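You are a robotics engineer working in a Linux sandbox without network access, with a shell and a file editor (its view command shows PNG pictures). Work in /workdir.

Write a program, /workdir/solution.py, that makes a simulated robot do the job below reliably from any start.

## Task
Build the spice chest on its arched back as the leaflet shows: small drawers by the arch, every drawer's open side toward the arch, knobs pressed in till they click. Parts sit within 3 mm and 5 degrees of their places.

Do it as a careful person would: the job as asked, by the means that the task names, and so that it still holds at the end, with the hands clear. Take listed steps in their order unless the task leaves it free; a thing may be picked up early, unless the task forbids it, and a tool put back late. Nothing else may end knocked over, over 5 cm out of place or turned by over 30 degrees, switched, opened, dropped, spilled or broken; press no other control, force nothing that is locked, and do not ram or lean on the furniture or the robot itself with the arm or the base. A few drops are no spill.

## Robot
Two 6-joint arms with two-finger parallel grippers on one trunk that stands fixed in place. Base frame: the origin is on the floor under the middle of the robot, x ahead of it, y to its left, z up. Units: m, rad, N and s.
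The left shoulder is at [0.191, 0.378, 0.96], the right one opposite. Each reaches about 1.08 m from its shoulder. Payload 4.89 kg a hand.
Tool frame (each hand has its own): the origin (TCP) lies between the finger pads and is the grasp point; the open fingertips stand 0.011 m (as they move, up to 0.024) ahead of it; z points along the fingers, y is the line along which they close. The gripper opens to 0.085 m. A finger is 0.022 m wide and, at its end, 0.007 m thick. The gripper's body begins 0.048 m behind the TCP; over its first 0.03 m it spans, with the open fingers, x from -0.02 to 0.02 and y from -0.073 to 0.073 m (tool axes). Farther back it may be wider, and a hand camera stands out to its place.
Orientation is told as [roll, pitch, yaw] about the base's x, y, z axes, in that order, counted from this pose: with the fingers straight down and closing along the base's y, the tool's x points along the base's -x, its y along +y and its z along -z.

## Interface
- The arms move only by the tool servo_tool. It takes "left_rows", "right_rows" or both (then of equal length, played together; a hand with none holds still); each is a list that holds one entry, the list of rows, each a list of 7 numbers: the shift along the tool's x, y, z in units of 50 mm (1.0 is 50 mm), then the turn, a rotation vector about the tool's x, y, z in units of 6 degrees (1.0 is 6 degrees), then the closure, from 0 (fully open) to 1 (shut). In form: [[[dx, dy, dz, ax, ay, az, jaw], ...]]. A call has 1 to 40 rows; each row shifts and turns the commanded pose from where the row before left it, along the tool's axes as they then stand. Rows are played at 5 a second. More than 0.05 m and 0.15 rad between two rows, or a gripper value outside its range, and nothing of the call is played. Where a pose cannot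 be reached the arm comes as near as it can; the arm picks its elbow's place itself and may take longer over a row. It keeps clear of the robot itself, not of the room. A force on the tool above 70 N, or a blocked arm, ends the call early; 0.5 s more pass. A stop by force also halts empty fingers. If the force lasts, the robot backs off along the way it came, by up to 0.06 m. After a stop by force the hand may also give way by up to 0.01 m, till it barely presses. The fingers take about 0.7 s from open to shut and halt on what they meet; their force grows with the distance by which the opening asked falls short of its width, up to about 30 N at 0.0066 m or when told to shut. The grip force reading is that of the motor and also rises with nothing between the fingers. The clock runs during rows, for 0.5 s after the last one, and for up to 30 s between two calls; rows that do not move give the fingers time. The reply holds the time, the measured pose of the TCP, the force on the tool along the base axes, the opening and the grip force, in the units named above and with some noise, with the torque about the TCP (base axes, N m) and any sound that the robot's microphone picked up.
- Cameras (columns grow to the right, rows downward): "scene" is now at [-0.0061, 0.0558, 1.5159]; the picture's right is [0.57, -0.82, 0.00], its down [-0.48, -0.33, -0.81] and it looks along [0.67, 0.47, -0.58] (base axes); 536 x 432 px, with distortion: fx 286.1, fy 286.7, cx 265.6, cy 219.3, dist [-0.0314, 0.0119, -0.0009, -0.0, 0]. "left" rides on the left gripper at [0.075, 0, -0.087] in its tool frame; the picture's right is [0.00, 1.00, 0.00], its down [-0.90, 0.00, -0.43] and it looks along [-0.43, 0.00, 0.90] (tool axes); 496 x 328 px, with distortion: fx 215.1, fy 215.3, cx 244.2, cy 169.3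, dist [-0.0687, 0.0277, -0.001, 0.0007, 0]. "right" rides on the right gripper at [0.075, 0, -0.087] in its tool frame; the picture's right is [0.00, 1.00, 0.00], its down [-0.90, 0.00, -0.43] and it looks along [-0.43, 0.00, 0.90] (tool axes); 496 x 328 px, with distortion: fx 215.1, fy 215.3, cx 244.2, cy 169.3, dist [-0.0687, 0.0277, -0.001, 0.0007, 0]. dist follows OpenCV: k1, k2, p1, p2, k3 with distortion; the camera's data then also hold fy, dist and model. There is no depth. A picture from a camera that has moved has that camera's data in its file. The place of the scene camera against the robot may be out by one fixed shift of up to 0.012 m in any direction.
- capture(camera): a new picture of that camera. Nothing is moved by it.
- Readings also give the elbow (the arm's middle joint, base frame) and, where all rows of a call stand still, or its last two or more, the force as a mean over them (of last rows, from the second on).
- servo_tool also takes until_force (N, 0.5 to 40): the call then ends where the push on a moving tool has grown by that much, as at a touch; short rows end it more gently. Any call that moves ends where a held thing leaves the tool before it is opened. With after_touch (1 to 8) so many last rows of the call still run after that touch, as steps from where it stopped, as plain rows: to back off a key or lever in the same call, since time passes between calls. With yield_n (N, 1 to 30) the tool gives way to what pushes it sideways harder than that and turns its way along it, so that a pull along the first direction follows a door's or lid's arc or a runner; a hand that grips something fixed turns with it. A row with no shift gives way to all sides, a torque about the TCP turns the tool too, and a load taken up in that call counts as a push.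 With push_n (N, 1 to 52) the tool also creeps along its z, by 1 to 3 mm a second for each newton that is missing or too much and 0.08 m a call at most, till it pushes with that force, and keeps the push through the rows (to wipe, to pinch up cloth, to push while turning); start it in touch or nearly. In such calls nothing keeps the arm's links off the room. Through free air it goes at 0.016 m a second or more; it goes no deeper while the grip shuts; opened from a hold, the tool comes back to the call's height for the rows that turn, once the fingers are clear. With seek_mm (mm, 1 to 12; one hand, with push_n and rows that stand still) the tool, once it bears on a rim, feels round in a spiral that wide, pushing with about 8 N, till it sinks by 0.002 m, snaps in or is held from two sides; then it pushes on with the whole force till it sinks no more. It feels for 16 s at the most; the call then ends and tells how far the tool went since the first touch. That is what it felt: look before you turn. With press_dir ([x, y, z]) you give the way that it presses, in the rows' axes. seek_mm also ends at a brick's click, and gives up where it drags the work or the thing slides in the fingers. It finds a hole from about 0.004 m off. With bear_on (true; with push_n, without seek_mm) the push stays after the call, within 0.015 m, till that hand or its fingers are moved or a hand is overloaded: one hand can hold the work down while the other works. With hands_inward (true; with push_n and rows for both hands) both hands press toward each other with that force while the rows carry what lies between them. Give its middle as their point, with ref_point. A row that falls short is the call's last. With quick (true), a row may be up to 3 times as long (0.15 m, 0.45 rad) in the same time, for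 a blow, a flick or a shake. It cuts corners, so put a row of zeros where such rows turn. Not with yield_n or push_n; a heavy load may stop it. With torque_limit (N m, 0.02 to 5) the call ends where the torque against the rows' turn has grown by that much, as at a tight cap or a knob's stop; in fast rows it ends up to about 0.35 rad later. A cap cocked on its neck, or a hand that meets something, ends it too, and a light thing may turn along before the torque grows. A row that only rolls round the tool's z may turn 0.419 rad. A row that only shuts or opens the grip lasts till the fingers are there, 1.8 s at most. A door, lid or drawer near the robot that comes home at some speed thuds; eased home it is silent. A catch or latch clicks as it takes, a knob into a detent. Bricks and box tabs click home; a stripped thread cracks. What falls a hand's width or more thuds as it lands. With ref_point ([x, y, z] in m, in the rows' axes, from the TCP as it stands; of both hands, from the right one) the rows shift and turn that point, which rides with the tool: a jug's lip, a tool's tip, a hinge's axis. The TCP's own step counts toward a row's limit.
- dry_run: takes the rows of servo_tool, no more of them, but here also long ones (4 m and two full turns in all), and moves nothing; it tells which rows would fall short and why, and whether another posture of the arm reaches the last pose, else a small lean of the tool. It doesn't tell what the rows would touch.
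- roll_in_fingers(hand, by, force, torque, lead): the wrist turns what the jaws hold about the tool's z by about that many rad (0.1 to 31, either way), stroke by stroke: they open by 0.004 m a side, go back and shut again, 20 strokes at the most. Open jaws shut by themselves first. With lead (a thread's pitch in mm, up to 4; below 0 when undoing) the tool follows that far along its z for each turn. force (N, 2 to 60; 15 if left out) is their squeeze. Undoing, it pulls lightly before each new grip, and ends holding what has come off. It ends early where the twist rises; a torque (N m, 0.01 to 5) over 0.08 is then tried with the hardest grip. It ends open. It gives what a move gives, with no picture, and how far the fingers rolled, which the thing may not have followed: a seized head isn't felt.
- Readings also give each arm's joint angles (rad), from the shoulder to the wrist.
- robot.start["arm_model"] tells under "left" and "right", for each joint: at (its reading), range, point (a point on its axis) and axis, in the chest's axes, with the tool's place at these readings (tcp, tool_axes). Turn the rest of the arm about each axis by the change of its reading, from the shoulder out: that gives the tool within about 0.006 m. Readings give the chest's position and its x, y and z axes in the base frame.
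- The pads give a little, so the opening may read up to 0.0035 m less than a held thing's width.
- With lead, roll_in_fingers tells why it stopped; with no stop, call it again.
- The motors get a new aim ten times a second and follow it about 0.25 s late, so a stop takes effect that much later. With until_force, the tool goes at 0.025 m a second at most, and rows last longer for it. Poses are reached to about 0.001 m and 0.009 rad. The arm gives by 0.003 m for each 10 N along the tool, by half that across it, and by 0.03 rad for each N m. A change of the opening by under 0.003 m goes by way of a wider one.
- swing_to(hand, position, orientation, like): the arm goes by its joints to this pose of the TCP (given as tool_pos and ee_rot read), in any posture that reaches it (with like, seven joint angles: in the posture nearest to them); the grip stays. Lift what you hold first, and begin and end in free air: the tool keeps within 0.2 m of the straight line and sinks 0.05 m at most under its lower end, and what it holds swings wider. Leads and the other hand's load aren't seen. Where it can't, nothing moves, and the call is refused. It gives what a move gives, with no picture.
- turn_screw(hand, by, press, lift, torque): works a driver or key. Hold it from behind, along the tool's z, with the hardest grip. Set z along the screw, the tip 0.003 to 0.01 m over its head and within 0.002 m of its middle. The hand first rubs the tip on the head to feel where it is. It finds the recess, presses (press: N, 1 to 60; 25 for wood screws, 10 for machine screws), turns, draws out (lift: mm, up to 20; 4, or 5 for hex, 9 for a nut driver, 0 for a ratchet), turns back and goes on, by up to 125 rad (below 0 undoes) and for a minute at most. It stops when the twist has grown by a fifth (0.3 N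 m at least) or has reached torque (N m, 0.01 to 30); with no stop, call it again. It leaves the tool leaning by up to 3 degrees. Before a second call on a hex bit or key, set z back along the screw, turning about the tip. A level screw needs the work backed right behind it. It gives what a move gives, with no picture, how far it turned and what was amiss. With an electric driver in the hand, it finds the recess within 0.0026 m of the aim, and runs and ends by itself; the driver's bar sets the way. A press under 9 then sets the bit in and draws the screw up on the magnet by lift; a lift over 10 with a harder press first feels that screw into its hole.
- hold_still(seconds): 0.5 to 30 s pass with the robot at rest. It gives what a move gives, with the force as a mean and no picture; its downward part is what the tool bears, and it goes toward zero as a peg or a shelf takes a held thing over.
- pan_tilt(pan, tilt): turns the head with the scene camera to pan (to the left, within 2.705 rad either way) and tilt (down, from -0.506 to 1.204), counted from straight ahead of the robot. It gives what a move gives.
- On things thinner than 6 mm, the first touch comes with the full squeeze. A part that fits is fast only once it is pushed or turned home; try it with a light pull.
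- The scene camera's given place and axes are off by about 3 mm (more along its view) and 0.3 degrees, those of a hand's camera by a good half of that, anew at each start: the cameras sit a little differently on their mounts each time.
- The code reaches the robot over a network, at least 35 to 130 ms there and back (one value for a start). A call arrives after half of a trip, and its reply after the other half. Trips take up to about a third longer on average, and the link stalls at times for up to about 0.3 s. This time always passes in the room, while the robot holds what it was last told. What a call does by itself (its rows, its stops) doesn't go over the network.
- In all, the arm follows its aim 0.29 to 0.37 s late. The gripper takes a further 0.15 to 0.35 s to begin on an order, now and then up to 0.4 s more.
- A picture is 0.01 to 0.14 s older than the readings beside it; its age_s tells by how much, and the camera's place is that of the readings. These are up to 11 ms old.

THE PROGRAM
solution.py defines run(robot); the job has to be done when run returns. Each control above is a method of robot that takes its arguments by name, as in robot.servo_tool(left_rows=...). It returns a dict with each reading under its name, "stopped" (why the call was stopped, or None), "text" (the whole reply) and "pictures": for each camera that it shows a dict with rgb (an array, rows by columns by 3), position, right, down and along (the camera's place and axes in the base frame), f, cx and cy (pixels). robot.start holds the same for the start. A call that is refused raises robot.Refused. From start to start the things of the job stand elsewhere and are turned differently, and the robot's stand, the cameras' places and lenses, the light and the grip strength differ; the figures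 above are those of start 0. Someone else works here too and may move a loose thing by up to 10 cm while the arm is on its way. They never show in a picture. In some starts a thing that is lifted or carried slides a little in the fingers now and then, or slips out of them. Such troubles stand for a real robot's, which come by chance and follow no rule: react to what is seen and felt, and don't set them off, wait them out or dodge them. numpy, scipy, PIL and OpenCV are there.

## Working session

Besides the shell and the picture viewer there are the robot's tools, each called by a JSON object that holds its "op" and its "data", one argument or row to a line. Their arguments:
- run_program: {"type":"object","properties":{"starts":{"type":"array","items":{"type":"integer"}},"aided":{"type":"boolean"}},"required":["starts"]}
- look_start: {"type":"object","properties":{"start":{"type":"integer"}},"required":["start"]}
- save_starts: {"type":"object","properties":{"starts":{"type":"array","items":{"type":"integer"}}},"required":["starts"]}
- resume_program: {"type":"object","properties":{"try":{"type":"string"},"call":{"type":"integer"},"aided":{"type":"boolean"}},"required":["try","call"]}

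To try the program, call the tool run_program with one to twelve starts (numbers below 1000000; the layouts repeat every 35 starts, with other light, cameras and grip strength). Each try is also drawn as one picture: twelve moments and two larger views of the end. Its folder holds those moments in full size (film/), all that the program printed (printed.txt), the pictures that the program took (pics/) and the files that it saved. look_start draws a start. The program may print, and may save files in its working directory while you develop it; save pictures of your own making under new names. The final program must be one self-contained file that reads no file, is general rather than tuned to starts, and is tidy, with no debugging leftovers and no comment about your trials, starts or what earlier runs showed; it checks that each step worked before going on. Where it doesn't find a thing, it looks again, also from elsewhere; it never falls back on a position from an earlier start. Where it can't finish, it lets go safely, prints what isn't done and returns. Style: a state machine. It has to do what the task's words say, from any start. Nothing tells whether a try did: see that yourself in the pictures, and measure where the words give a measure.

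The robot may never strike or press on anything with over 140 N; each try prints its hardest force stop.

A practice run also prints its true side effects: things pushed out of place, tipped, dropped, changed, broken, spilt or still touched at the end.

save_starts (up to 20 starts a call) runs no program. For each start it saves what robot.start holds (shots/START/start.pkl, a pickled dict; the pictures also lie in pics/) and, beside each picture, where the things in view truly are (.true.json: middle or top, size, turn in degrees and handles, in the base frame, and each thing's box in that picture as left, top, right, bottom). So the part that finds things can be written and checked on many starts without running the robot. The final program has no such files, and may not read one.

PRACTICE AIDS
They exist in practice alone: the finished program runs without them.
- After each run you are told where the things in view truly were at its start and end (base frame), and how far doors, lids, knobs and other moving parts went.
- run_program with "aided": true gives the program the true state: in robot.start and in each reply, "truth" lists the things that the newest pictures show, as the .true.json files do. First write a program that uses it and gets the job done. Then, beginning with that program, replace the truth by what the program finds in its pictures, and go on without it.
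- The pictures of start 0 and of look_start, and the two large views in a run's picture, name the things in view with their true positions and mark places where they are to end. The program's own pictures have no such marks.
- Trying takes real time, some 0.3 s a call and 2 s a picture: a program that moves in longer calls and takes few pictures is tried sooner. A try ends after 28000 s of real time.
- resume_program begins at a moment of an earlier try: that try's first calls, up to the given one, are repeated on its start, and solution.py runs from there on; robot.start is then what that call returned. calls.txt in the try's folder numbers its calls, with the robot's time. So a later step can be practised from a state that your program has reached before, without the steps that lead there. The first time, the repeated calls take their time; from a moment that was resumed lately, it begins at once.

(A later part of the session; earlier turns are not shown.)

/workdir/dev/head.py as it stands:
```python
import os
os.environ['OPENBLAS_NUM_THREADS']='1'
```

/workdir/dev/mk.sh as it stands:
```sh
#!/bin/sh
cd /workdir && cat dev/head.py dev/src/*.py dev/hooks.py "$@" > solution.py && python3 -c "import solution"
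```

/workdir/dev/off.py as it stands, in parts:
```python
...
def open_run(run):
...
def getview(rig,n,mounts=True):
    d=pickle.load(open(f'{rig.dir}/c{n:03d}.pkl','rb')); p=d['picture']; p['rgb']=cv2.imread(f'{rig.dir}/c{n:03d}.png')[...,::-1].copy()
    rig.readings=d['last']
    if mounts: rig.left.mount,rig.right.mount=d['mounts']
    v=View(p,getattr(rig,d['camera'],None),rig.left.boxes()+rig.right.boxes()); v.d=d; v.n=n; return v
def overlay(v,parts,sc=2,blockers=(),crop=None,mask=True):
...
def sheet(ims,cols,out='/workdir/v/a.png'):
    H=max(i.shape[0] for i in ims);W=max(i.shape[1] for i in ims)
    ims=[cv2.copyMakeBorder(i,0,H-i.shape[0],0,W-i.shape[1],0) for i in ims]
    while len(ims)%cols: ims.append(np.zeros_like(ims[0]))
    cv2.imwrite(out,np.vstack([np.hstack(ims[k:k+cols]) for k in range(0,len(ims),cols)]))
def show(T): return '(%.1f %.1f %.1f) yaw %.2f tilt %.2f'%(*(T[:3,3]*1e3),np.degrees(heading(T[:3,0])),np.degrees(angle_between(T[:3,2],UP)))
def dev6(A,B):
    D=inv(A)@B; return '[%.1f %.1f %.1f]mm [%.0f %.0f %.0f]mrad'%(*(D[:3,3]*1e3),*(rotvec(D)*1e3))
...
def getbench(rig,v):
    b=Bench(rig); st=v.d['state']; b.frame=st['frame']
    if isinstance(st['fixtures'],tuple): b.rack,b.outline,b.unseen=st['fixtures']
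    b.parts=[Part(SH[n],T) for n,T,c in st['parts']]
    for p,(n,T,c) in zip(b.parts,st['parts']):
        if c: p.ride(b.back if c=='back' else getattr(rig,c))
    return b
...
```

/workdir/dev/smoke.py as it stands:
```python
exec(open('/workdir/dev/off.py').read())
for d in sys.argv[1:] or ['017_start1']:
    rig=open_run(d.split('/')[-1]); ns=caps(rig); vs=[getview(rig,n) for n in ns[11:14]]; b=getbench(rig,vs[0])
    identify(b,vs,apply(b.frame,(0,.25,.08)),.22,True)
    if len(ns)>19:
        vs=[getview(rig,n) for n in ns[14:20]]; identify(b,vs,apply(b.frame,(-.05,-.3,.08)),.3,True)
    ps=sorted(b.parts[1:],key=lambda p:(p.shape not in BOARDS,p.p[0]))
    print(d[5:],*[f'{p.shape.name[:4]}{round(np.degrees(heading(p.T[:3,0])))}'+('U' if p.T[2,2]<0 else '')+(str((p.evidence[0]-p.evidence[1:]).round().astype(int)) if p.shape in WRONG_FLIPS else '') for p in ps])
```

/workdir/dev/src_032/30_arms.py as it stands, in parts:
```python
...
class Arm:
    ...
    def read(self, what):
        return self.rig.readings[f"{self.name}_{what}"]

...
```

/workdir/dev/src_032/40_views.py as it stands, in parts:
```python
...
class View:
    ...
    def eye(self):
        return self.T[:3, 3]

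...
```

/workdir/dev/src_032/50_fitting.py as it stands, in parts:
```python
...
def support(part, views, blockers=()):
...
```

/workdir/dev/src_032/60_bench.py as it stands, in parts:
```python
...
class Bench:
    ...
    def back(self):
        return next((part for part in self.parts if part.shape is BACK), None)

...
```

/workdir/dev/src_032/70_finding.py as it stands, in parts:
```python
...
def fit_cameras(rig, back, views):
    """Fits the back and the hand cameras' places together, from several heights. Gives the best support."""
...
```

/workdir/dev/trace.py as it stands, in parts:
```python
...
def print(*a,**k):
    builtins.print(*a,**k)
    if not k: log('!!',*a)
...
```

```bash
cd /workdir; cat > /tmp/t2.py <<'E'
exec(open('/workdir/dev/off.py').read())
rig=open_run('031_start92'); ims=[]
for a in rig.arms: a.cast=np.zeros(3)
for ns in ((7,9,12,14,17,19,21,23),(33,35,37,39,42,44,46,48)):
    vs=[getview(rig,n,False) for n in ns]; b=getbench(rig,vs[0]); s=fit_cameras(rig,b.back,vs)
    print(s,show(b.back.T),['%.2f'%support(b.back,[v]).share for v in vs],[dev6(np.eye(4),a.mount) for a in rig.arms])
    print([[np.round(t['middle'],3).tolist() for t in v.d['truth'] or [] if 'back' in t['name']] for v in vs])
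    if ns[0]==7: ims=[overlay(v,[b.back],sc=1) for v in vs]
sheet(ims,3)
E
python3 /tmp/t2.py
```

```text
Support(share=0.8907153895183261, count=1933) (822.7 48.2 748.8) yaw 68.14 tilt 0.02 ['0.75', '0.50', '0.97', '0.96', '0.96', '0.97', '0.98', '0.98'] ['[3.1 -0.5 -0.4]mm [-6 2 1]mrad', '[0.5 0.5 -0.3]mm [-3 2 2]mrad']Traceback (most recent call last):
  File "/tmp/t2.py", line 7, in <module>
    print([[np.round(t['middle'],3).tolist() for t in v.d['truth'] or [] if 'back' in t['name']] for v in vs])
                     ~^^^^^^^^^^
KeyError: 'middle'
```

View /workdir/v/a.png

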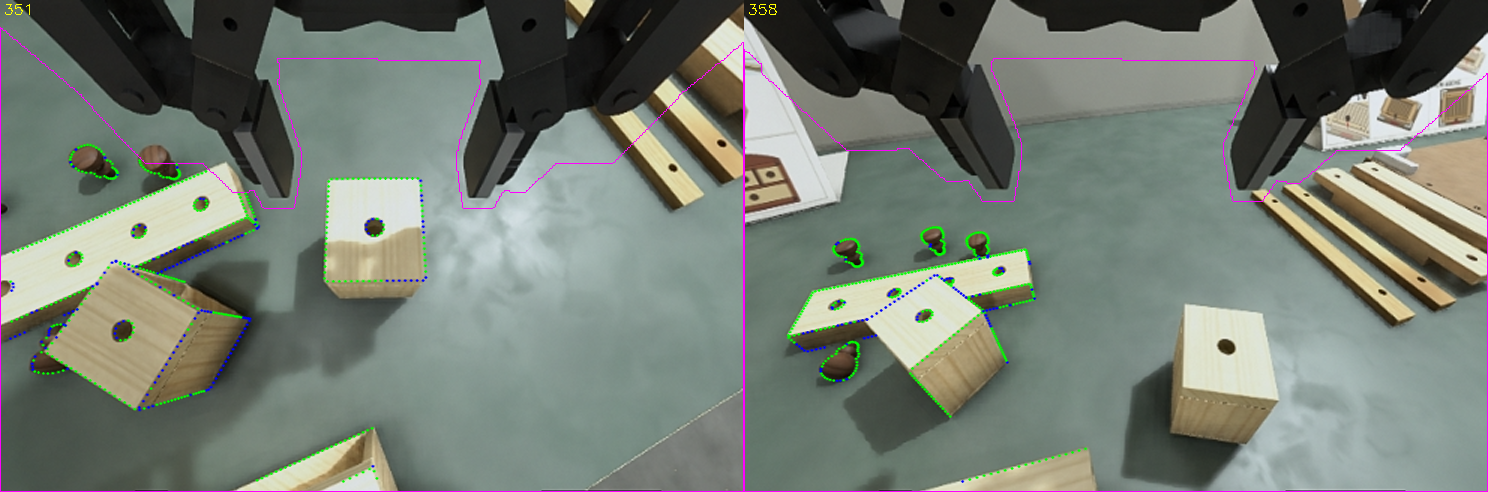

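```bash
cd /workdir; sed -i "/np.round(t/d" /tmp/t2.py; python3 /tmp/t2.py; sed -n 1,22p runs/031_start92/log.txt | cut -c1-170
```

```text
Support(share=0.8907153895183261, count=1933) (822.7 48.2 748.8) yaw 68.14 tilt 0.02 ['0.75', '0.50', '0.97', '0.96', '0.96', '0.97', '0.98', '0.98'] ['[3.1 -0.5 -0.4]mm [-6 2 1]mrad', '[0.5 0.5 -0.3]mm [-3 2 2]mrad']
Support(share=0.9704330889239295, count=1855) (822.7 48.1 749.1) yaw 68.20 tilt 0.02 ['0.91', '0.94', '0.97', '0.97', '0.95', '0.97', '0.98', '0.98'] ['[2.9 0.1 -1.0]mm [-4 2 0]mrad', '[0.5 0.4 -0.4]mm [-5 3 1]mrad']
>> locate side cpu1
  #1 capture scene
  #2 t1.9 r2 Lx5 [0.6466,0.2499,1.0297] [0.002,-0.375,-0.279] F[0.0,0.5,-0.4] w0.0855   
  #3 capture left
  #4 t4.2 r4 Rx7 [0.7062,-0.0201,1.0283] [0.002,-0.379,0.555] F[0.1,0.6,0.0] w0.0853   
  #5 capture right
   found arched back (821.7 44.6 747.1) yaw 68.19 tilt 0.08
>> calibrate side cpu2
  #6 t8.7 r10 Lx14 [0.782,0.0613,0.9319] [0.004,-0.026,-1.962] F[-0.2,-0.2,-0.5] w0.0855   
  #7 capture left
  #8 t11.3 r12 Lx9 [0.7802,0.1374,0.9014] [-0.002,-0.632,-1.159] F[0.3,0.1,-0.6] w0.0855   
  #9 capture left
  #10 t13.8 r15 Rx8 [0.4939,-0.3018,1.0416] [-0.003,-0.003,0.265] F[-0.5,-0.8,0.9] w0.0853   
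  #11 t16.9 r17 Lx12 [0.7218,0.0197,0.9019] [-0.002,-0.628,0.246] F[-0.8,0.9,0.4] w0.0855   
  #12 capture left
  #13 t19.6 r19 Lx9 [0.7823,0.0672,0.931] [0.005,-0.029,1.042] F[-0.1,0.2,0.2] w0.0855   
  #14 capture left
  #15 t22.9 r21 Lx12 [0.5079,0.4709,1.0361] [-0.007,-0.009,0.113] F[-0.5,-0.5,-0.7] w0.0855   
  #16 t25.8 r23 Rx11 [0.7481,-0.0048,0.9308] [0.0,-0.023,-0.951] F[0.3,0.5,-0.7] w0.0853   
  #17 capture right
  #18 t28.5 r25 Rx9 [0.7212,0.0608,0.9028] [0.002,-0.63,-0.155] F[-0.5,0.0,0.4] w0.0853   
  #19 capture right
```

View /workdir/v/a.png

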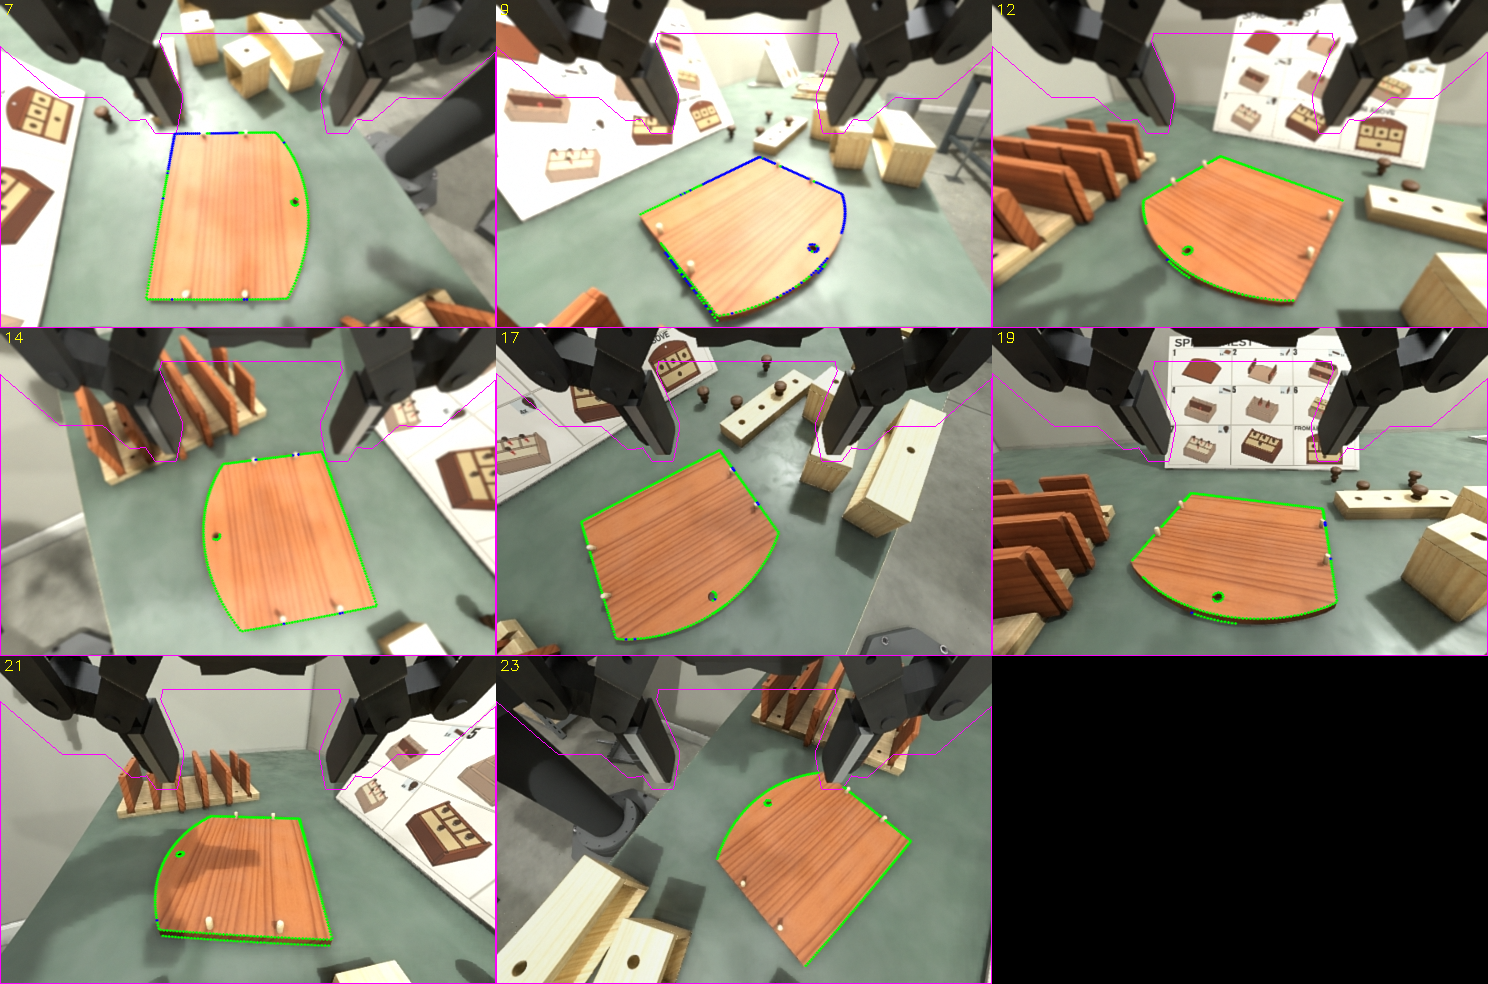

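```bash
cd /workdir; python3 dev/smoke.py runs/018_start1 2>&1 | tail -3; sh dev/mk.sh dev/trace.py
```

```text
018_start1 side90[147  76  72] side90[213 134  79] plai90 groo90[60  0 60] shel-90[24  0 24] divi90 divi89 smal-70[137 128   1] wide82[302 308   0] smal85[124 124   0] smal-81[120  73  21] knob88
```

{"op": "run_program", "data": {
  "starts": [97,98,99,100,101,102,103,104,105,106,107,108]
}}

```text
start 97: the program ran to its end; ended at 836 s after 451 calls; force stops 0; side effects: none; picture: runs/033_start97/film.png
truly, at the start (base frame, m): arched chest back middle [0.833, 0.029, 0.75], turned -86.0 degrees; chest side middle [0.655, 0.262, 0.781], turned -180.0 degrees; chest side middle [0.7, 0.262, 0.781], turned -180.0 degrees; plain dovetailed board middle [0.745, 0.262, 0.781], turned -90.0 degrees; grooved dovetailed board middle [0.79, 0.262, 0.781], turned -90.0 degrees; chest shelf board middle [0.835, 0.262, 0.781], turned -90.0 degrees; chest divider middle [0.88, 0.307, 0.781], turned 0.0 degrees; chest divider middle [0.88, 0.217, 0.781], turned 0.0 degrees; wide spice drawer middle [0.644, -0.221, 0.775], turned -87.0 degrees; small spice drawer middle [0.73, -0.137, 0.775], turned 154.0 degrees; small spice drawer middle [0.776, -0.234, 0.775], turned 171.0 degrees; small spice drawer middle [0.68, -0.375, 0.775], turned 5.0 degrees; walnut drawer knob middle [0.883, -0.141, 0.755], turned -145.0 degrees; walnut drawer knob middle [0.942, -0.226, 0.755], turned -118.0 degrees; walnut drawer knob middle [0.913, -0.291, 0.755], turned 179.0 degrees; walnut drawer knob middle [0.839, -0.337, 0.755], turned 157.0 degrees
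truly, at the end (base frame, m): arched chest back middle [0.788, 0.014, 0.75], turned -85.0 degrees; chest side middle [0.779, -0.087, 0.784], turned 95.0 degrees; chest side middle [0.763, 0.112, 0.784], turned -85.0 degrees; plain dovetailed board middle [0.709, 0.007, 0.784], turned 95.0 degrees; grooved dovetailed board middle [0.833, 0.018, 0.784], turned -86.0 degrees; chest shelf board middle [0.771, 0.013, 0.784], turned -85.0 degrees; chest divider middle [0.798, 0.047, 0.784], turned 95.0 degrees; chest divider middle [0.804, -0.018, 0.784], turned 95.0 degrees; wide spice drawer middle [0.741, 0.01, 0.784], turned -86.0 degrees; small spice drawer middle [0.807, -0.05, 0.784], turned -85.0 degrees; small spice drawer middle [0.802, 0.014, 0.784], turned -85.0 degrees; small spice drawer middle [0.797, 0.08, 0.784], turned -85.0 degrees; walnut drawer knob middle [0.807, -0.05, 0.824], turned -141.0 degrees; walnut drawer knob middle [0.802, 0.014, 0.824], turned -115.0 degrees; walnut drawer knob middle [0.741, 0.01, 0.824], turned -176.0 degrees; walnut drawer knob middle [0.797, 0.08, 0.824], turned 161.0 degrees
The spice chest is built.

start 98: the program ran to its end; ended at 867 s after 457 calls; force stops 0; side effects: none; picture: runs/033_start98/film.png
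truly, at the start (base frame, m): arched chest back middle [0.78, 0.045, 0.75], turned -90.0 degrees; chest side middle [0.655, 0.312, 0.781], turned -180.0 degrees; chest side middle [0.7, 0.312, 0.781], turned -180.0 degrees; plain dovetailed board middle [0.745, 0.312, 0.781], turned -90.0 degrees; grooved dovetailed board middle [0.79, 0.312, 0.781], turned -90.0 degrees; chest shelf board middle [0.835, 0.312, 0.781], turned -90.0 degrees; chest divider middle [0.88, 0.357, 0.781], turned 0.0 degrees; chest divider middle [0.88, 0.267, 0.781], turned 0.0 degrees; wide spice drawer middle [0.67, -0.251, 0.775], turned -91.0 degrees; small spice drawer middle [0.636, 0.006, 0.775], turned -73.0 degrees; small spice drawer middle [0.763, -0.219, 0.775], turned -31.0 degrees; small spice drawer middle [0.698, -0.398, 0.775], turned 95.0 degrees; walnut drawer knob middle [0.935, -0.161, 0.755], turned 51.0 degrees; walnut drawer knob middle [0.845, -0.175, 0.767], turned -91.0 degrees; walnut drawer knob middle [0.906, -0.225, 0.755], turned -124.0 degrees; walnut drawer knob middle [0.859, -0.33, 0.755], turned 103.0 degrees
truly, at the end (base frame, m): arched chest back middle [0.78, 0.044, 0.75], turned -89.0 degrees; chest side middle [0.764, -0.057, 0.784], turned 91.0 degrees; chest side middle [0.762, 0.144, 0.784], turned -89.0 degrees; plain dovetailed board middle [0.7, 0.043, 0.784], turned 91.0 degrees; grooved dovetailed board middle [0.825, 0.044, 0.784], turned -89.0 degrees; chest shelf board middle [0.762, 0.043, 0.784], turned -89.0 degrees; chest divider middle [0.793, 0.076, 0.784], turned -89.0 degrees; chest divider middle [0.793, 0.01, 0.784], turned -90.0 degrees; wide spice drawer middle [0.732, 0.043, 0.784], turned -90.0 degrees; small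 spice drawer middle [0.793, 0.109, 0.784], turned -90.0 degrees; small spice drawer middle [0.794, 0.044, 0.784], turned -89.0 degrees; small spice drawer middle [0.794, -0.022, 0.784], turned -90.0 degrees; walnut drawer knob middle [0.732, 0.043, 0.824], turned 52.0 degrees; walnut drawer knob middle [0.793, 0.109, 0.824], turned -91.0 degrees; walnut drawer knob middle [0.794, 0.044, 0.824], turned -123.0 degrees; walnut drawer knob middle [0.794, -0.022, 0.824], turned 104.0 degrees
carry: the right arm stopped in row 13 (right hand): the held thing left the tool; the commanded pose is now the measured one
pick: the fingers did not close on the small drawer
The spice chest is built.

start 99: the program ran to its end; ended at 825 s after 454 calls; force stops 0; side effects: none; picture: runs/033_start99/film.png
truly, at the start (base frame, m): arched chest back middle [0.821, -0.017, 0.75], turned -88.0 degrees; chest side middle [0.655, 0.262, 0.781], turned -180.0 degrees; chest side middle [0.7, 0.262, 0.781], turned -180.0 degrees; plain dovetailed board middle [0.745, 0.262, 0.781], turned -90.0 degrees; grooved dovetailed board middle [0.79, 0.262, 0.781], turned -90.0 degrees; chest shelf board middle [0.835, 0.262, 0.781], turned -90.0 degrees; chest divider middle [0.88, 0.307, 0.781], turned 0.0 degrees; chest divider middle [0.88, 0.217, 0.781], turned 0.0 degrees; wide spice drawer middle [0.662, -0.288, 0.775], turned -90.0 degrees; small spice drawer middle [0.67, -0.1, 0.775], turned -123.0 degrees; small spice drawer middle [0.771, -0.201, 0.775], turned 92.0 degrees; small spice drawer middle [0.767, -0.342, 0.775], turned -102.0 degrees; walnut drawer knob middle [0.958, -0.149, 0.755], turned 156.0 degrees; walnut drawer knob middle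 [0.913, -0.225, 0.755], turned 117.0 degrees; walnut drawer knob middle [0.81, -0.275, 0.749], turned -98.0 degrees; walnut drawer knob middle [0.952, -0.355, 0.755], turned -133.0 degrees
truly, at the end (base frame, m): arched chest back middle [0.799, 0.005, 0.75], turned -87.0 degrees; chest side middle [0.787, -0.096, 0.784], turned 93.0 degrees; chest side middle [0.778, 0.104, 0.784], turned -87.0 degrees; plain dovetailed board middle [0.72, 0.002, 0.784], turned -87.0 degrees; grooved dovetailed board middle [0.844, 0.007, 0.784], turned -87.0 degrees; chest shelf board middle [0.782, 0.005, 0.784], turned -87.0 degrees; chest divider middle [0.811, 0.038, 0.784], turned -87.0 degrees; chest divider middle [0.814, -0.027, 0.784], turned 92.0 degrees; wide spice drawer middle [0.752, 0.002, 0.784], turned -87.0 degrees; small spice drawer middle [0.81, 0.072, 0.784], turned -87.0 degrees; small spice drawer middle [0.813, 0.006, 0.784], turned -87.0 degrees; small spice drawer middle [0.816, -0.06, 0.784], turned -88.0 degrees; walnut drawer knob middle [0.752, 0.002, 0.824], turned 159.0 degrees; walnut drawer knob middle [0.816, -0.06, 0.824], turned 121.0 degrees; walnut drawer knob middle [0.81, 0.072, 0.824], turned 172.0 degrees; walnut drawer knob middle [0.813, 0.006, 0.824], turned -131.0 degrees
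The spice chest is built.

start 100: the program ran to its end; ended at 816 s after 437 calls; force stops 0; side effects: none; picture: runs/033_start100/film.png
truly, at the start (base frame, m): arched chest back middle [0.769, 0.072, 0.75], turned -91.0 degrees; chest side middle [0.655, 0.312, 0.781], turned -180.0 degrees; chest side middle [0.7, 0.312, 0.781], turned -180.0 degrees; plain dovetailed board middle [0.745, 0.312, 0.781], turned -90.0 degrees; grooved dovetailed board middle [0.79, 0.312, 0.781], turned -90.0 degrees; chest shelf board middle [0.835, 0.312, 0.781], turned -90.0 degrees; chest divider middle [0.88, 0.357, 0.781], turned 0.0 degrees; chest divider middle [0.88, 0.267, 0.781], turned 0.0 degrees; wide spice drawer middle [0.663, -0.163, 0.775], turned -79.0 degrees; small spice drawer middle [0.77, -0.12, 0.775], turned -124.0 degrees; small spice drawer middle [0.773, -0.237, 0.775], turned 78.0 degrees; small spice drawer middle [0.731, -0.343, 0.775], turned 99.0 degrees; walnut drawer knob middle [0.857, -0.092, 0.748], turned 16.0 degrees; walnut drawer knob middle [0.901, -0.236, 0.755], turned 12.0 degrees; walnut drawer knob middle [0.933, -0.295, 0.755], turned -180.0 degrees; walnut drawer knob middle [0.858, -0.35, 0.755], turned 76.0 degrees
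truly, at the end (base frame, m): arched chest back middle [0.769, 0.071, 0.75], turned -91.0 degrees; chest side middle [0.75, -0.028, 0.784], turned 89.0 degrees; chest side middle [0.754, 0.172, 0.784], turned -91.0 degrees; plain dovetailed board middle [0.69, 0.073, 0.784], turned -91.0 degrees; grooved dovetailed board middle [0.815, 0.07, 0.784], turned -91.0 degrees; chest shelf board middle [0.752, 0.071, 0.784], turned -91.0 degrees; chest divider middle [0.783, 0.103, 0.784], turned -91.0 degrees; chest divider middle [0.782, 0.038, 0.784], turned 89.0 degrees; wide spice drawer middle [0.722, 0.073, 0.784], turned -91.0 degrees; small spice drawer middle [0.783, 0.005, 0.784], turned -91.0 degrees; small spice drawer middle [0.783, 0.071, 0.784], turned -91.0 degrees; small spice drawer middle [0.784, 0.137, 0.784], turned -91.0 degrees; walnut drawer knob middle [0.784, 0.137, 0.824], turned 11.0 degrees; walnut drawer knob middle [0.783, 0.005, 0.824], turned 10.0 degrees; walnut drawer knob middle [0.783, 0.071, 0.824], turned -180.0 degrees; walnut drawer knob middle [0.722, 0.073, 0.824], turned 77.0 degrees
The spice chest is built.

start 101: the program ran to its end; ended at 872 s after 496 calls; force stops 0; side effects: none; picture: runs/033_start101/film.png
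truly, at the start (base frame, m): arched chest back middle [0.823, 0.121, 0.75], turned -85.0 degrees; chest side middle [0.655, 0.362, 0.781], turned -180.0 degrees; chest side middle [0.7, 0.362, 0.781], turned -180.0 degrees; plain dovetailed board middle [0.745, 0.362, 0.781], turned -90.0 degrees; grooved dovetailed board middle [0.79, 0.362, 0.781], turned -90.0 degrees; chest shelf board middle [0.835, 0.362, 0.781], turned -90.0 degrees; chest divider middle [0.88, 0.407, 0.781], turned 0.0 degrees; chest divider middle [0.88, 0.317, 0.781], turned 0.0 degrees; wide spice drawer middle [0.644, -0.162, 0.775], turned -86.0 degrees; small spice drawer middle [0.736, -0.068, 0.775], turned 27.0 degrees; small spice drawer middle [0.752, -0.185, 0.775], turned 116.0 degrees; small spice drawer middle [0.733, -0.329, 0.775], turned 102.0 degrees; walnut drawer knob middle [0.962, -0.114, 0.755], turned 135.0 degrees; walnut drawer knob middle [0.911, -0.154, 0.755], turned -134.0 degrees; walnut drawer knob middle [0.819, -0.201, 0.755], turned 70.0 degrees; walnut drawer knob middle [0.936, -0.276, 0.755], turned 15.0 degrees
truly, at the end (base frame, m): arched chest back middle [0.703, 0.104, 0.75], turned -85.0 degrees; chest side middle [0.695, 0.003, 0.784], turned 95.0 degrees; chest side middle [0.677, 0.202, 0.784], turned -85.0 degrees; plain dovetailed board middle [0.624, 0.097, 0.784], turned 95.0 degrees; grooved dovetailed board middle [0.748, 0.108, 0.784], turned -85.0 degrees; chest shelf board middle [0.686, 0.102, 0.784], turned -85.0 degrees; chest divider middle [0.72, 0.072, 0.784], turned -85.0 degrees; chest divider middle [0.713, 0.138, 0.784], turned 95.0 degrees; wide spice drawer middle [0.655, 0.099, 0.784], turned -85.0 degrees;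 small spice drawer middle [0.723, 0.04, 0.784], turned -85.0 degrees; small spice drawer middle [0.717, 0.105, 0.784], turned -85.0 degrees; small spice drawer middle [0.711, 0.171, 0.784], turned -85.0 degrees; walnut drawer knob middle [0.655, 0.099, 0.824], turned 118.0 degrees; walnut drawer knob middle [0.723, 0.04, 0.824], turned -129.0 degrees; walnut drawer knob middle [0.711, 0.171, 0.824], turned 75.0 degrees; walnut drawer knob middle [0.717, 0.105, 0.824], turned 18.0 degrees
The spice chest is built.

start 102: the program ran to its end; ended at 874 s after 460 calls; force stops 0; side effects: none; picture: runs/033_start102/film.png
truly, at the start (base frame, m): arched chest back middle [0.803, -0.037, 0.75], turned -70.0 degrees; chest side middle [0.655, 0.212, 0.781], turned -180.0 degrees; chest side middle [0.7, 0.212, 0.781], turned -180.0 degrees; plain dovetailed board middle [0.745, 0.212, 0.781], turned -90.0 degrees; grooved dovetailed board middle [0.79, 0.212, 0.781], turned -90.0 degrees; chest shelf board middle [0.835, 0.212, 0.781], turned -90.0 degrees; chest divider middle [0.88, 0.257, 0.781], turned 0.0 degrees; chest divider middle [0.88, 0.167, 0.781], turned 0.0 degrees; wide spice drawer middle [0.678, -0.324, 0.775], turned -81.0 degrees; small spice drawer middle [0.784, -0.219, 0.775], turned -100.0 degrees; small spice drawer middle [0.775, -0.358, 0.775], turned 87.0 degrees; small spice drawer middle [0.81, -0.52, 0.775], turned -9.0 degrees; walnut drawer knob middle [0.934, -0.215, 0.755], turned 95.0 degrees; walnut drawer knob middle [0.859, -0.277, 0.767], turned -90.0 degrees; walnut drawer knob middle [0.817, -0.321, 0.748], turned 75.0 degrees; walnut drawer knob middle [0.916, -0.395, 0.755], turned 162.0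 degrees
truly, at the end (base frame, m): arched chest back middle [0.73, -0.036, 0.75], turned -70.0 degrees; chest side middle [0.748, -0.136, 0.784], turned 110.0 degrees; chest side middle [0.68, 0.053, 0.784], turned -70.0 degrees; plain dovetailed board middle [0.655, -0.063, 0.784], turned 110.0 degrees; grooved dovetailed board middle [0.773, -0.021, 0.784], turned -70.0 degrees; chest shelf board middle [0.714, -0.041, 0.784], turned -70.0 degrees; chest divider middle [0.731, 0.0, 0.784], turned -71.0 degrees; chest divider middle [0.755, -0.062, 0.784], turned 110.0 degrees; wide spice drawer middle [0.686, -0.052, 0.784], turned -70.0 degrees; small spice drawer middle [0.765, -0.093, 0.784], turned -70.0 degrees; small spice drawer middle [0.721, 0.03, 0.784], turned -71.0 degrees; small spice drawer middle [0.743, -0.03, 0.784], turned -70.0 degrees; walnut drawer knob middle [0.743, -0.03, 0.824], turned 94.0 degrees; walnut drawer knob middle [0.721, 0.03, 0.824], turned -92.0 degrees; walnut drawer knob middle [0.686, -0.052, 0.824], turned -13.0 degrees; walnut drawer knob middle [0.765, -0.093, 0.824], turned 161.0 degrees
The spice chest is built.

start 103: the program ran to its end; ended at 2417 s after 1519 calls; force stops 0; side effects: sc knob2 on the floor; picture: runs/033_start103/film.png
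truly, at the start (base frame, m): arched chest back middle [0.738, 0.023, 0.75], turned -15.0 degrees; chest side middle [0.655, 0.262, 0.781], turned -180.0 degrees; chest side middle [0.7, 0.262, 0.781], turned -180.0 degrees; plain dovetailed board middle [0.745, 0.262, 0.781], turned -90.0 degrees; grooved dovetailed board middle [0.79, 0.262, 0.781], turned -90.0 degrees; chest shelf board middle [0.835, 0.262, 0.781], turned -90.0 degrees; chest divider middle [0.88, 0.307, 0.781], turned 0.0 degrees; chest divider middle [0.88, 0.217, 0.781], turned 0.0 degrees; wide spice drawer middle [0.675, -0.319, 0.775], turned -86.0 degrees; small spice drawer middle [0.684, -0.158, 0.775], turned -125.0 degrees; small spice drawer middle [0.748, -0.265, 0.775], turned 85.0 degrees; small spice drawer middle [0.756, -0.387, 0.775], turned -101.0 degrees; walnut drawer knob middle [0.906, -0.2, 0.755], turned 47.0 degrees; walnut drawer knob middle [0.97, -0.23, 0.755], turned 148.0 degrees; walnut drawer knob middle [0.901, -0.291, 0.755], turned 45.0 degrees; walnut drawer knob middle [0.879, -0.352, 0.755], turned 131.0 degrees
truly, at the end (base frame, m): arched chest back middle [0.737, 0.023, 0.75], turned -14.0 degrees; chest side middle [0.83, -0.019, 0.784], turned 166.0 degrees; chest side middle [0.636, 0.03, 0.784], turned -14.0 degrees; plain dovetailed board middle [0.718, -0.054, 0.784], turned 166.0 degrees; grooved dovetailed board middle [0.748, 0.066, 0.784], turned -14.0 degrees; chest shelf board middle [0.733, 0.005, 0.784], turned -14.0 degrees; chest divider middle [0.709, 0.043, 0.784], turned -14.0 degrees; chest divider middle [0.773, 0.027, 0.784], turned 166.0 degrees; wide spice drawer middle [0.725, -0.024, 0.784], turned -14.0 degrees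; small spice drawer middle [0.677, 0.051, 0.784], turned -14.0 degrees; small spice drawer middle [0.804, 0.019, 0.784], turned -14.0 degrees; small spice drawer middle [0.742, 0.036, 0.784], turned -14.0 degrees; walnut drawer knob middle [0.742, 0.036, 0.824], turned 56.0 degrees; walnut drawer knob middle [0.804, 0.019, 0.824], turned 79.0 degrees; walnut drawer knob middle [0.677, 0.051, 0.824], turned 139.0 degrees
carry: the right arm stopped in row 13 (right hand): the held thing left the tool; the commanded pose is now the measured one
survey: the knob is not to be found
survey: the knob is not to be found
survey: the knob is not to be found
survey: the knob is not to be found
survey: the knob is not to be found
survey: the knob is not to be found
survey: the knob is not to be found
survey: the knob is not to be found
survey: the knob is not to be found
survey: the knob is not to be found
survey: the knob is not to be found
survey: the knob is not to be found
survey: the knob is not to be found
survey: the knob is not to be found
Not done: 1 x knob

start 104: the program ran to its end; ended at 837 s after 470 calls; force stops 0; side effects: none; picture: runs/033_start104/film.png
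truly, at the start (base frame, m): arched chest back middle [0.807, 0.007, 0.75], turned -89.0 degrees; chest side middle [0.655, 0.262, 0.781], turned -180.0 degrees; chest side middle [0.7, 0.262, 0.781], turned -180.0 degrees; plain dovetailed board middle [0.745, 0.262, 0.781], turned -90.0 degrees; grooved dovetailed board middle [0.79, 0.262, 0.781], turned -90.0 degrees; chest shelf board middle [0.835, 0.262, 0.781], turned -90.0 degrees; chest divider middle [0.88, 0.307, 0.781], turned 0.0 degrees; chest divider middle [0.88, 0.217, 0.781], turned 0.0 degrees; wide spice drawer middle [0.659, -0.233, 0.775], turned -92.0 degrees; small spice drawer middle [0.768, -0.166, 0.775], turned 139.0 degrees; small spice drawer middle [0.759, -0.291, 0.775], turned 108.0 degrees; small spice drawer middle [0.77, -0.447, 0.775], turned 145.0 degrees; walnut drawer knob middle [0.915, -0.185, 0.755], turned -97.0 degrees; walnut drawer knob middle [0.753, -0.247, 0.748], turned 92.0 degrees; walnut drawer knob middle [0.902, -0.31, 0.755], turned -103.0 degrees; walnut drawer knob middle [0.881, -0.421, 0.755], turned 136.0 degrees
truly, at the end (base frame, m): arched chest back middle [0.719, 0.007, 0.75], turned -88.0 degrees; chest side middle [0.705, -0.093, 0.784], turned 92.0 degrees; chest side middle [0.7, 0.107, 0.784], turned -88.0 degrees; plain dovetailed board middle [0.64, 0.005, 0.784], turned 91.0 degrees; grooved dovetailed board middle [0.765, 0.008, 0.784], turned -88.0 degrees; chest shelf board middle [0.702, 0.007, 0.784], turned -89.0 degrees; chest divider middle [0.732, 0.04, 0.784], turned 91.0 degrees; chest divider middle [0.734, -0.025, 0.784], turned 91.0 degrees; wide spice drawer middle [0.672, 0.007, 0.784], turned -88.0 degrees; small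 spice drawer middle [0.734, -0.058, 0.784], turned -89.0 degrees; small spice drawer middle [0.731, 0.073, 0.784], turned -89.0 degrees; small spice drawer middle [0.732, 0.008, 0.784], turned -89.0 degrees; walnut drawer knob middle [0.672, 0.007, 0.824], turned -95.0 degrees; walnut drawer knob middle [0.731, 0.073, 0.824], turned 79.0 degrees; walnut drawer knob middle [0.732, 0.008, 0.824], turned -101.0 degrees; walnut drawer knob middle [0.734, -0.058, 0.824], turned 138.0 degrees
pick: the fingers met something on their way to the wide drawer
The spice chest is built.

start 105: the program ran to its end; ended at 843 s after 482 calls; force stops 0; side effects: none; picture: runs/033_start105/film.png
truly, at the start (base frame, m): arched chest back middle [0.61, 0.475, 0.75], turned 50.0 degrees; chest side middle [0.349, 0.578, 0.781], turned -135.0 degrees; chest side middle [0.381, 0.609, 0.781], turned -135.0 degrees; plain dovetailed board middle [0.412, 0.641, 0.781], turned -45.0 degrees; grooved dovetailed board middle [0.444, 0.673, 0.781], turned -45.0 degrees; chest shelf board middle [0.476, 0.705, 0.781], turned -45.0 degrees; chest divider middle [0.476, 0.769, 0.781], turned 45.0 degrees; chest divider middle [0.54, 0.705, 0.781], turned 45.0 degrees; wide spice drawer middle [0.771, 0.153, 0.775], turned 116.0 degrees; small spice drawer middle [0.682, 0.311, 0.775], turned 74.0 degrees; small spice drawer middle [0.786, 0.293, 0.775], turned 126.0 degrees; small spice drawer middle [0.938, 0.171, 0.775], turned -26.0 degrees; walnut drawer knob middle [0.863, 0.466, 0.755], turned -72.0 degrees; walnut drawer knob middle [0.835, 0.317, 0.748], turned -45.0 degrees; walnut drawer knob middle [0.933, 0.359, 0.755], turned 51.0 degrees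; walnut drawer knob middle [0.979, 0.262, 0.755], turned -82.0 degrees
truly, at the end (base frame, m): arched chest back middle [0.611, 0.474, 0.75], turned 49.0 degrees; chest side middle [0.558, 0.388, 0.784], turned 49.0 degrees; chest side middle [0.689, 0.539, 0.784], turned -131.0 degrees; plain dovetailed board middle [0.67, 0.422, 0.784], turned -131.0 degrees; grooved dovetailed board middle [0.576, 0.504, 0.784], turned 49.0 degrees; chest shelf board middle [0.624, 0.463, 0.784], turned 49.0 degrees; chest divider middle [0.579, 0.458, 0.784], turned -131.0 degrees; chest divider middle [0.622, 0.508, 0.784], turned 49.0 degrees; wide spice drawer middle [0.647, 0.443, 0.784], turned 49.0 degrees; small spice drawer middle [0.558, 0.435, 0.784], turned 49.0 degrees; small spice drawer middle [0.643, 0.532, 0.784], turned 49.0 degrees; small spice drawer middle [0.601, 0.484, 0.784], turned 49.0 degrees; walnut drawer knob middle [0.647, 0.443, 0.824], turned -30.0 degrees; walnut drawer knob middle [0.558, 0.435, 0.824], turned -30.0 degrees; walnut drawer knob middle [0.601, 0.484, 0.824], turned 59.0 degrees; walnut drawer knob middle [0.643, 0.532, 0.824], turned -55.0 degrees
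carry: the left arm stopped in row 19 (left hand): the held thing left the tool; the commanded pose is now the measured one
The spice chest is built.

start 106: the program ran to its end; ended at 785 s after 413 calls; force stops 0; side effects: none; picture: runs/033_start106/film.png
truly, at the start (base frame, m): arched chest back middle [0.89, -0.028, 0.75], turned -93.0 degrees; chest side middle [0.705, 0.212, 0.781], turned -180.0 degrees; chest side middle [0.75, 0.212, 0.781], turned -180.0 degrees; plain dovetailed board middle [0.795, 0.212, 0.781], turned -90.0 degrees; grooved dovetailed board middle [0.84, 0.212, 0.781], turned -90.0 degrees; chest shelf board middle [0.885, 0.212, 0.781], turned -90.0 degrees; chest divider middle [0.93, 0.257, 0.781], turned 0.0 degrees; chest divider middle [0.93, 0.167, 0.781], turned 0.0 degrees; wide spice drawer middle [0.697, -0.328, 0.775], turned -98.0 degrees; small spice drawer middle [0.694, -0.13, 0.775], turned -69.0 degrees; small spice drawer middle [0.863, -0.188, 0.775], turned -81.0 degrees; small spice drawer middle [0.698, -0.508, 0.775], turned -95.0 degrees; walnut drawer knob middle [0.991, -0.241, 0.755], turned -110.0 degrees; walnut drawer knob middle [0.953, -0.273, 0.755], turned -77.0 degrees; walnut drawer knob middle [0.859, -0.381, 0.755], turned -34.0 degrees; walnut drawer knob middle [0.936, -0.426, 0.755], turned -75.0 degrees
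truly, at the end (base frame, m): arched chest back middle [0.74, -0.031, 0.75], turned -93.0 degrees; chest side middle [0.717, -0.13, 0.784], turned 87.0 degrees; chest side middle [0.728, 0.07, 0.784], turned -93.0 degrees; plain dovetailed board middle [0.661, -0.027, 0.784], turned 87.0 degrees; grooved dovetailed board middle [0.784, -0.033, 0.784], turned -93.0 degrees; chest shelf board middle [0.723, -0.03, 0.784], turned -93.0 degrees; chest divider middle [0.755, 0.091, 0.775], turned -93.0 degrees; chest divider middle [0.93, 0.167, 0.781], turned 0.0 degrees; wide spice drawer middle [0.697, -0.328, 0.775], turned -98.0 degrees; small spice drawer middle [0.818, -0.524, 0.775], turned -90.0 degrees; small spice drawer middle [0.863, -0.188, 0.775], turned -81.0 degrees; small spice drawer middle [0.698, -0.508, 0.775], turned -95.0 degrees; walnut drawer knob middle [0.991, -0.241, 0.755], turned -110.0 degrees; walnut drawer knob middle [0.953, -0.273, 0.755], turned -77.0 degrees; walnut drawer knob middle [0.859, -0.381, 0.755], turned -34.0 degrees; walnut drawer knob middle [0.936, -0.426, 0.755], turned -75.0 degrees
carry: the left arm stopped in row 18 (left hand): the held thing left the tool; the commanded pose is now the measured one
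press: the divider does not go all the way down
press: the divider does not go all the way down
press: the divider does not go all the way down
press: the divider does not go all the way down
press: the divider does not go all the way down
press: the divider does not go all the way down
press: the divider does not go all the way down
press: the divider does not go all the way down
press: the divider does not go all the way down
press: the divider does not go all the way down
press: the divider does not go all the way down
press: the divider does not go all the way down
press: the divider does not go all the way down
press: the divider does not go all the way down
press: the divider does not go all the way down
Not done: 2 x divider, 3 x small drawer, 1 x wide drawer, 4 x knob

start 107: the program ran to its end; ended at 812 s after 450 calls; force stops 0; side effects: none; picture: runs/033_start107/film.png
truly, at the start (base frame, m): arched chest back middle [0.892, -0.006, 0.75], turned -76.0 degrees; chest side middle [0.705, 0.262, 0.781], turned -180.0 degrees; chest side middle [0.75, 0.262, 0.781], turned -180.0 degrees; plain dovetailed board middle [0.795, 0.262, 0.781], turned -90.0 degrees; grooved dovetailed board middle [0.84, 0.262, 0.781], turned -90.0 degrees; chest shelf board middle [0.885, 0.262, 0.781], turned -90.0 degrees; chest divider middle [0.93, 0.307, 0.781], turned 0.0 degrees; chest divider middle [0.93, 0.217, 0.781], turned 0.0 degrees; wide spice drawer middle [0.707, -0.241, 0.775], turned -103.0 degrees; small spice drawer middle [0.807, -0.186, 0.775], turned -96.0 degrees; small spice drawer middle [0.823, -0.277, 0.775], turned 120.0 degrees; small spice drawer middle [0.824, -0.389, 0.775], turned -85.0 degrees; walnut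 drawer knob middle [0.95, -0.211, 0.755], turned -75.0 degrees; walnut drawer knob middle [0.952, -0.263, 0.755], turned -123.0 degrees; walnut drawer knob middle [0.907, -0.285, 0.767], turned -90.0 degrees; knob block middle [0.907, -0.262, 0.751], turned -90.0 degrees
truly, at the end (base frame, m): arched chest back middle [0.77, 0.007, 0.75], turned -77.0 degrees; chest side middle [0.777, -0.094, 0.784], turned 103.0 degrees; chest side middle [0.731, 0.101, 0.784], turned -77.0 degrees; plain dovetailed board middle [0.693, -0.01, 0.784], turned 103.0 degrees; grooved dovetailed board middle [0.815, 0.018, 0.784], turned -77.0 degrees; chest shelf board middle [0.754, 0.004, 0.784], turned -77.0 degrees; chest divider middle [0.791, -0.021, 0.784], turned -77.0 degrees; chest divider middle [0.777, 0.043, 0.784], turned 103.0 degrees; wide spice drawer middle [0.725, -0.003, 0.784], turned -77.0 degrees; small spice drawer middle [0.769, 0.074, 0.784], turned -77.0 degrees; small spice drawer middle [0.8, -0.053, 0.784], turned -77.0 degrees; small spice drawer middle [0.785, 0.012, 0.784], turned -77.0 degrees; walnut drawer knob middle [0.785, 0.012, 0.824], turned -85.0 degrees; walnut drawer knob middle [0.725, -0.003, 0.824], turned -133.0 degrees; walnut drawer knob middle [0.8, -0.053, 0.824], turned -98.0 degrees; walnut drawer knob middle [0.769, 0.074, 0.824], turned -105.0 degrees
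The spice chest is built.

start 108: the program ran to its end; ended at 880 s after 475 calls; force stops 0; side effects: none; picture: runs/033_start108/film.png
truly, at the start (base frame, m): arched chest back middle [0.888, 0.063, 0.75], turned -3.0 degrees; chest side middle [0.705, 0.312, 0.781], turned -180.0 degrees; chest side middle [0.75, 0.312, 0.781], turned -180.0 degrees; plain dovetailed board middle [0.795, 0.312, 0.781], turned -90.0 degrees; grooved dovetailed board middle [0.84, 0.312, 0.781], turned -90.0 degrees; chest shelf board middle [0.885, 0.312, 0.781], turned -90.0 degrees; chest divider middle [0.93, 0.357, 0.781], turned 0.0 degrees; chest divider middle [0.93, 0.267, 0.781], turned 0.0 degrees; wide spice drawer middle [0.702, -0.193, 0.775], turned -96.0 degrees; small spice drawer middle [0.703, 0.006, 0.775], turned -81.0 degrees; small spice drawer middle [0.821, -0.192, 0.775], turned 177.0 degrees; small spice drawer middle [0.802, -0.338, 0.775], turned 152.0 degrees; walnut drawer knob middle [0.965, -0.111, 0.755], turned 159.0 degrees; walnut drawer knob middle [0.977, -0.16, 0.755], turned -118.0 degrees; walnut drawer knob middle [0.865, -0.27, 0.755], turned 96.0 degrees; walnut drawer knob middle [0.938, -0.348, 0.755], turned -9.0 degrees
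truly, at the end (base frame, m): arched chest back middle [0.768, 0.075, 0.75], turned -4.0 degrees; chest side middle [0.867, 0.052, 0.784], turned 176.0 degrees; chest side middle [0.667, 0.064, 0.784], turned -3.0 degrees; plain dovetailed board middle [0.763, -0.004, 0.784], turned 177.0 degrees; grooved dovetailed board middle [0.771, 0.12, 0.784], turned -4.0 degrees; chest shelf board middle [0.767, 0.058, 0.784], turned -4.0 degrees; chest divider middle [0.736, 0.091, 0.784], turned -4.0 degrees; chest divider middle [0.802, 0.087, 0.784], turned 176.0 degrees; wide spice drawer middle [0.765, 0.028, 0.784], turned -3.0 degrees; small spice drawer middle [0.704, 0.093, 0.784], turned -4.0 degrees; small spice drawer middle [0.769, 0.088, 0.784], turned -3.0 degrees; small spice drawer middle [0.835, 0.084, 0.784], turned -4.0 degrees; walnut drawer knob middle [0.769, 0.088, 0.824], turned 155.0 degrees; walnut drawer knob middle [0.765, 0.028, 0.824], turned -121.0 degrees; walnut drawer knob middle [0.704, 0.093, 0.824], turned 94.0 degrees; walnut drawer knob middle [0.835, 0.084, 0.824], turned -12.0 degrees
The spice chest is built.
```

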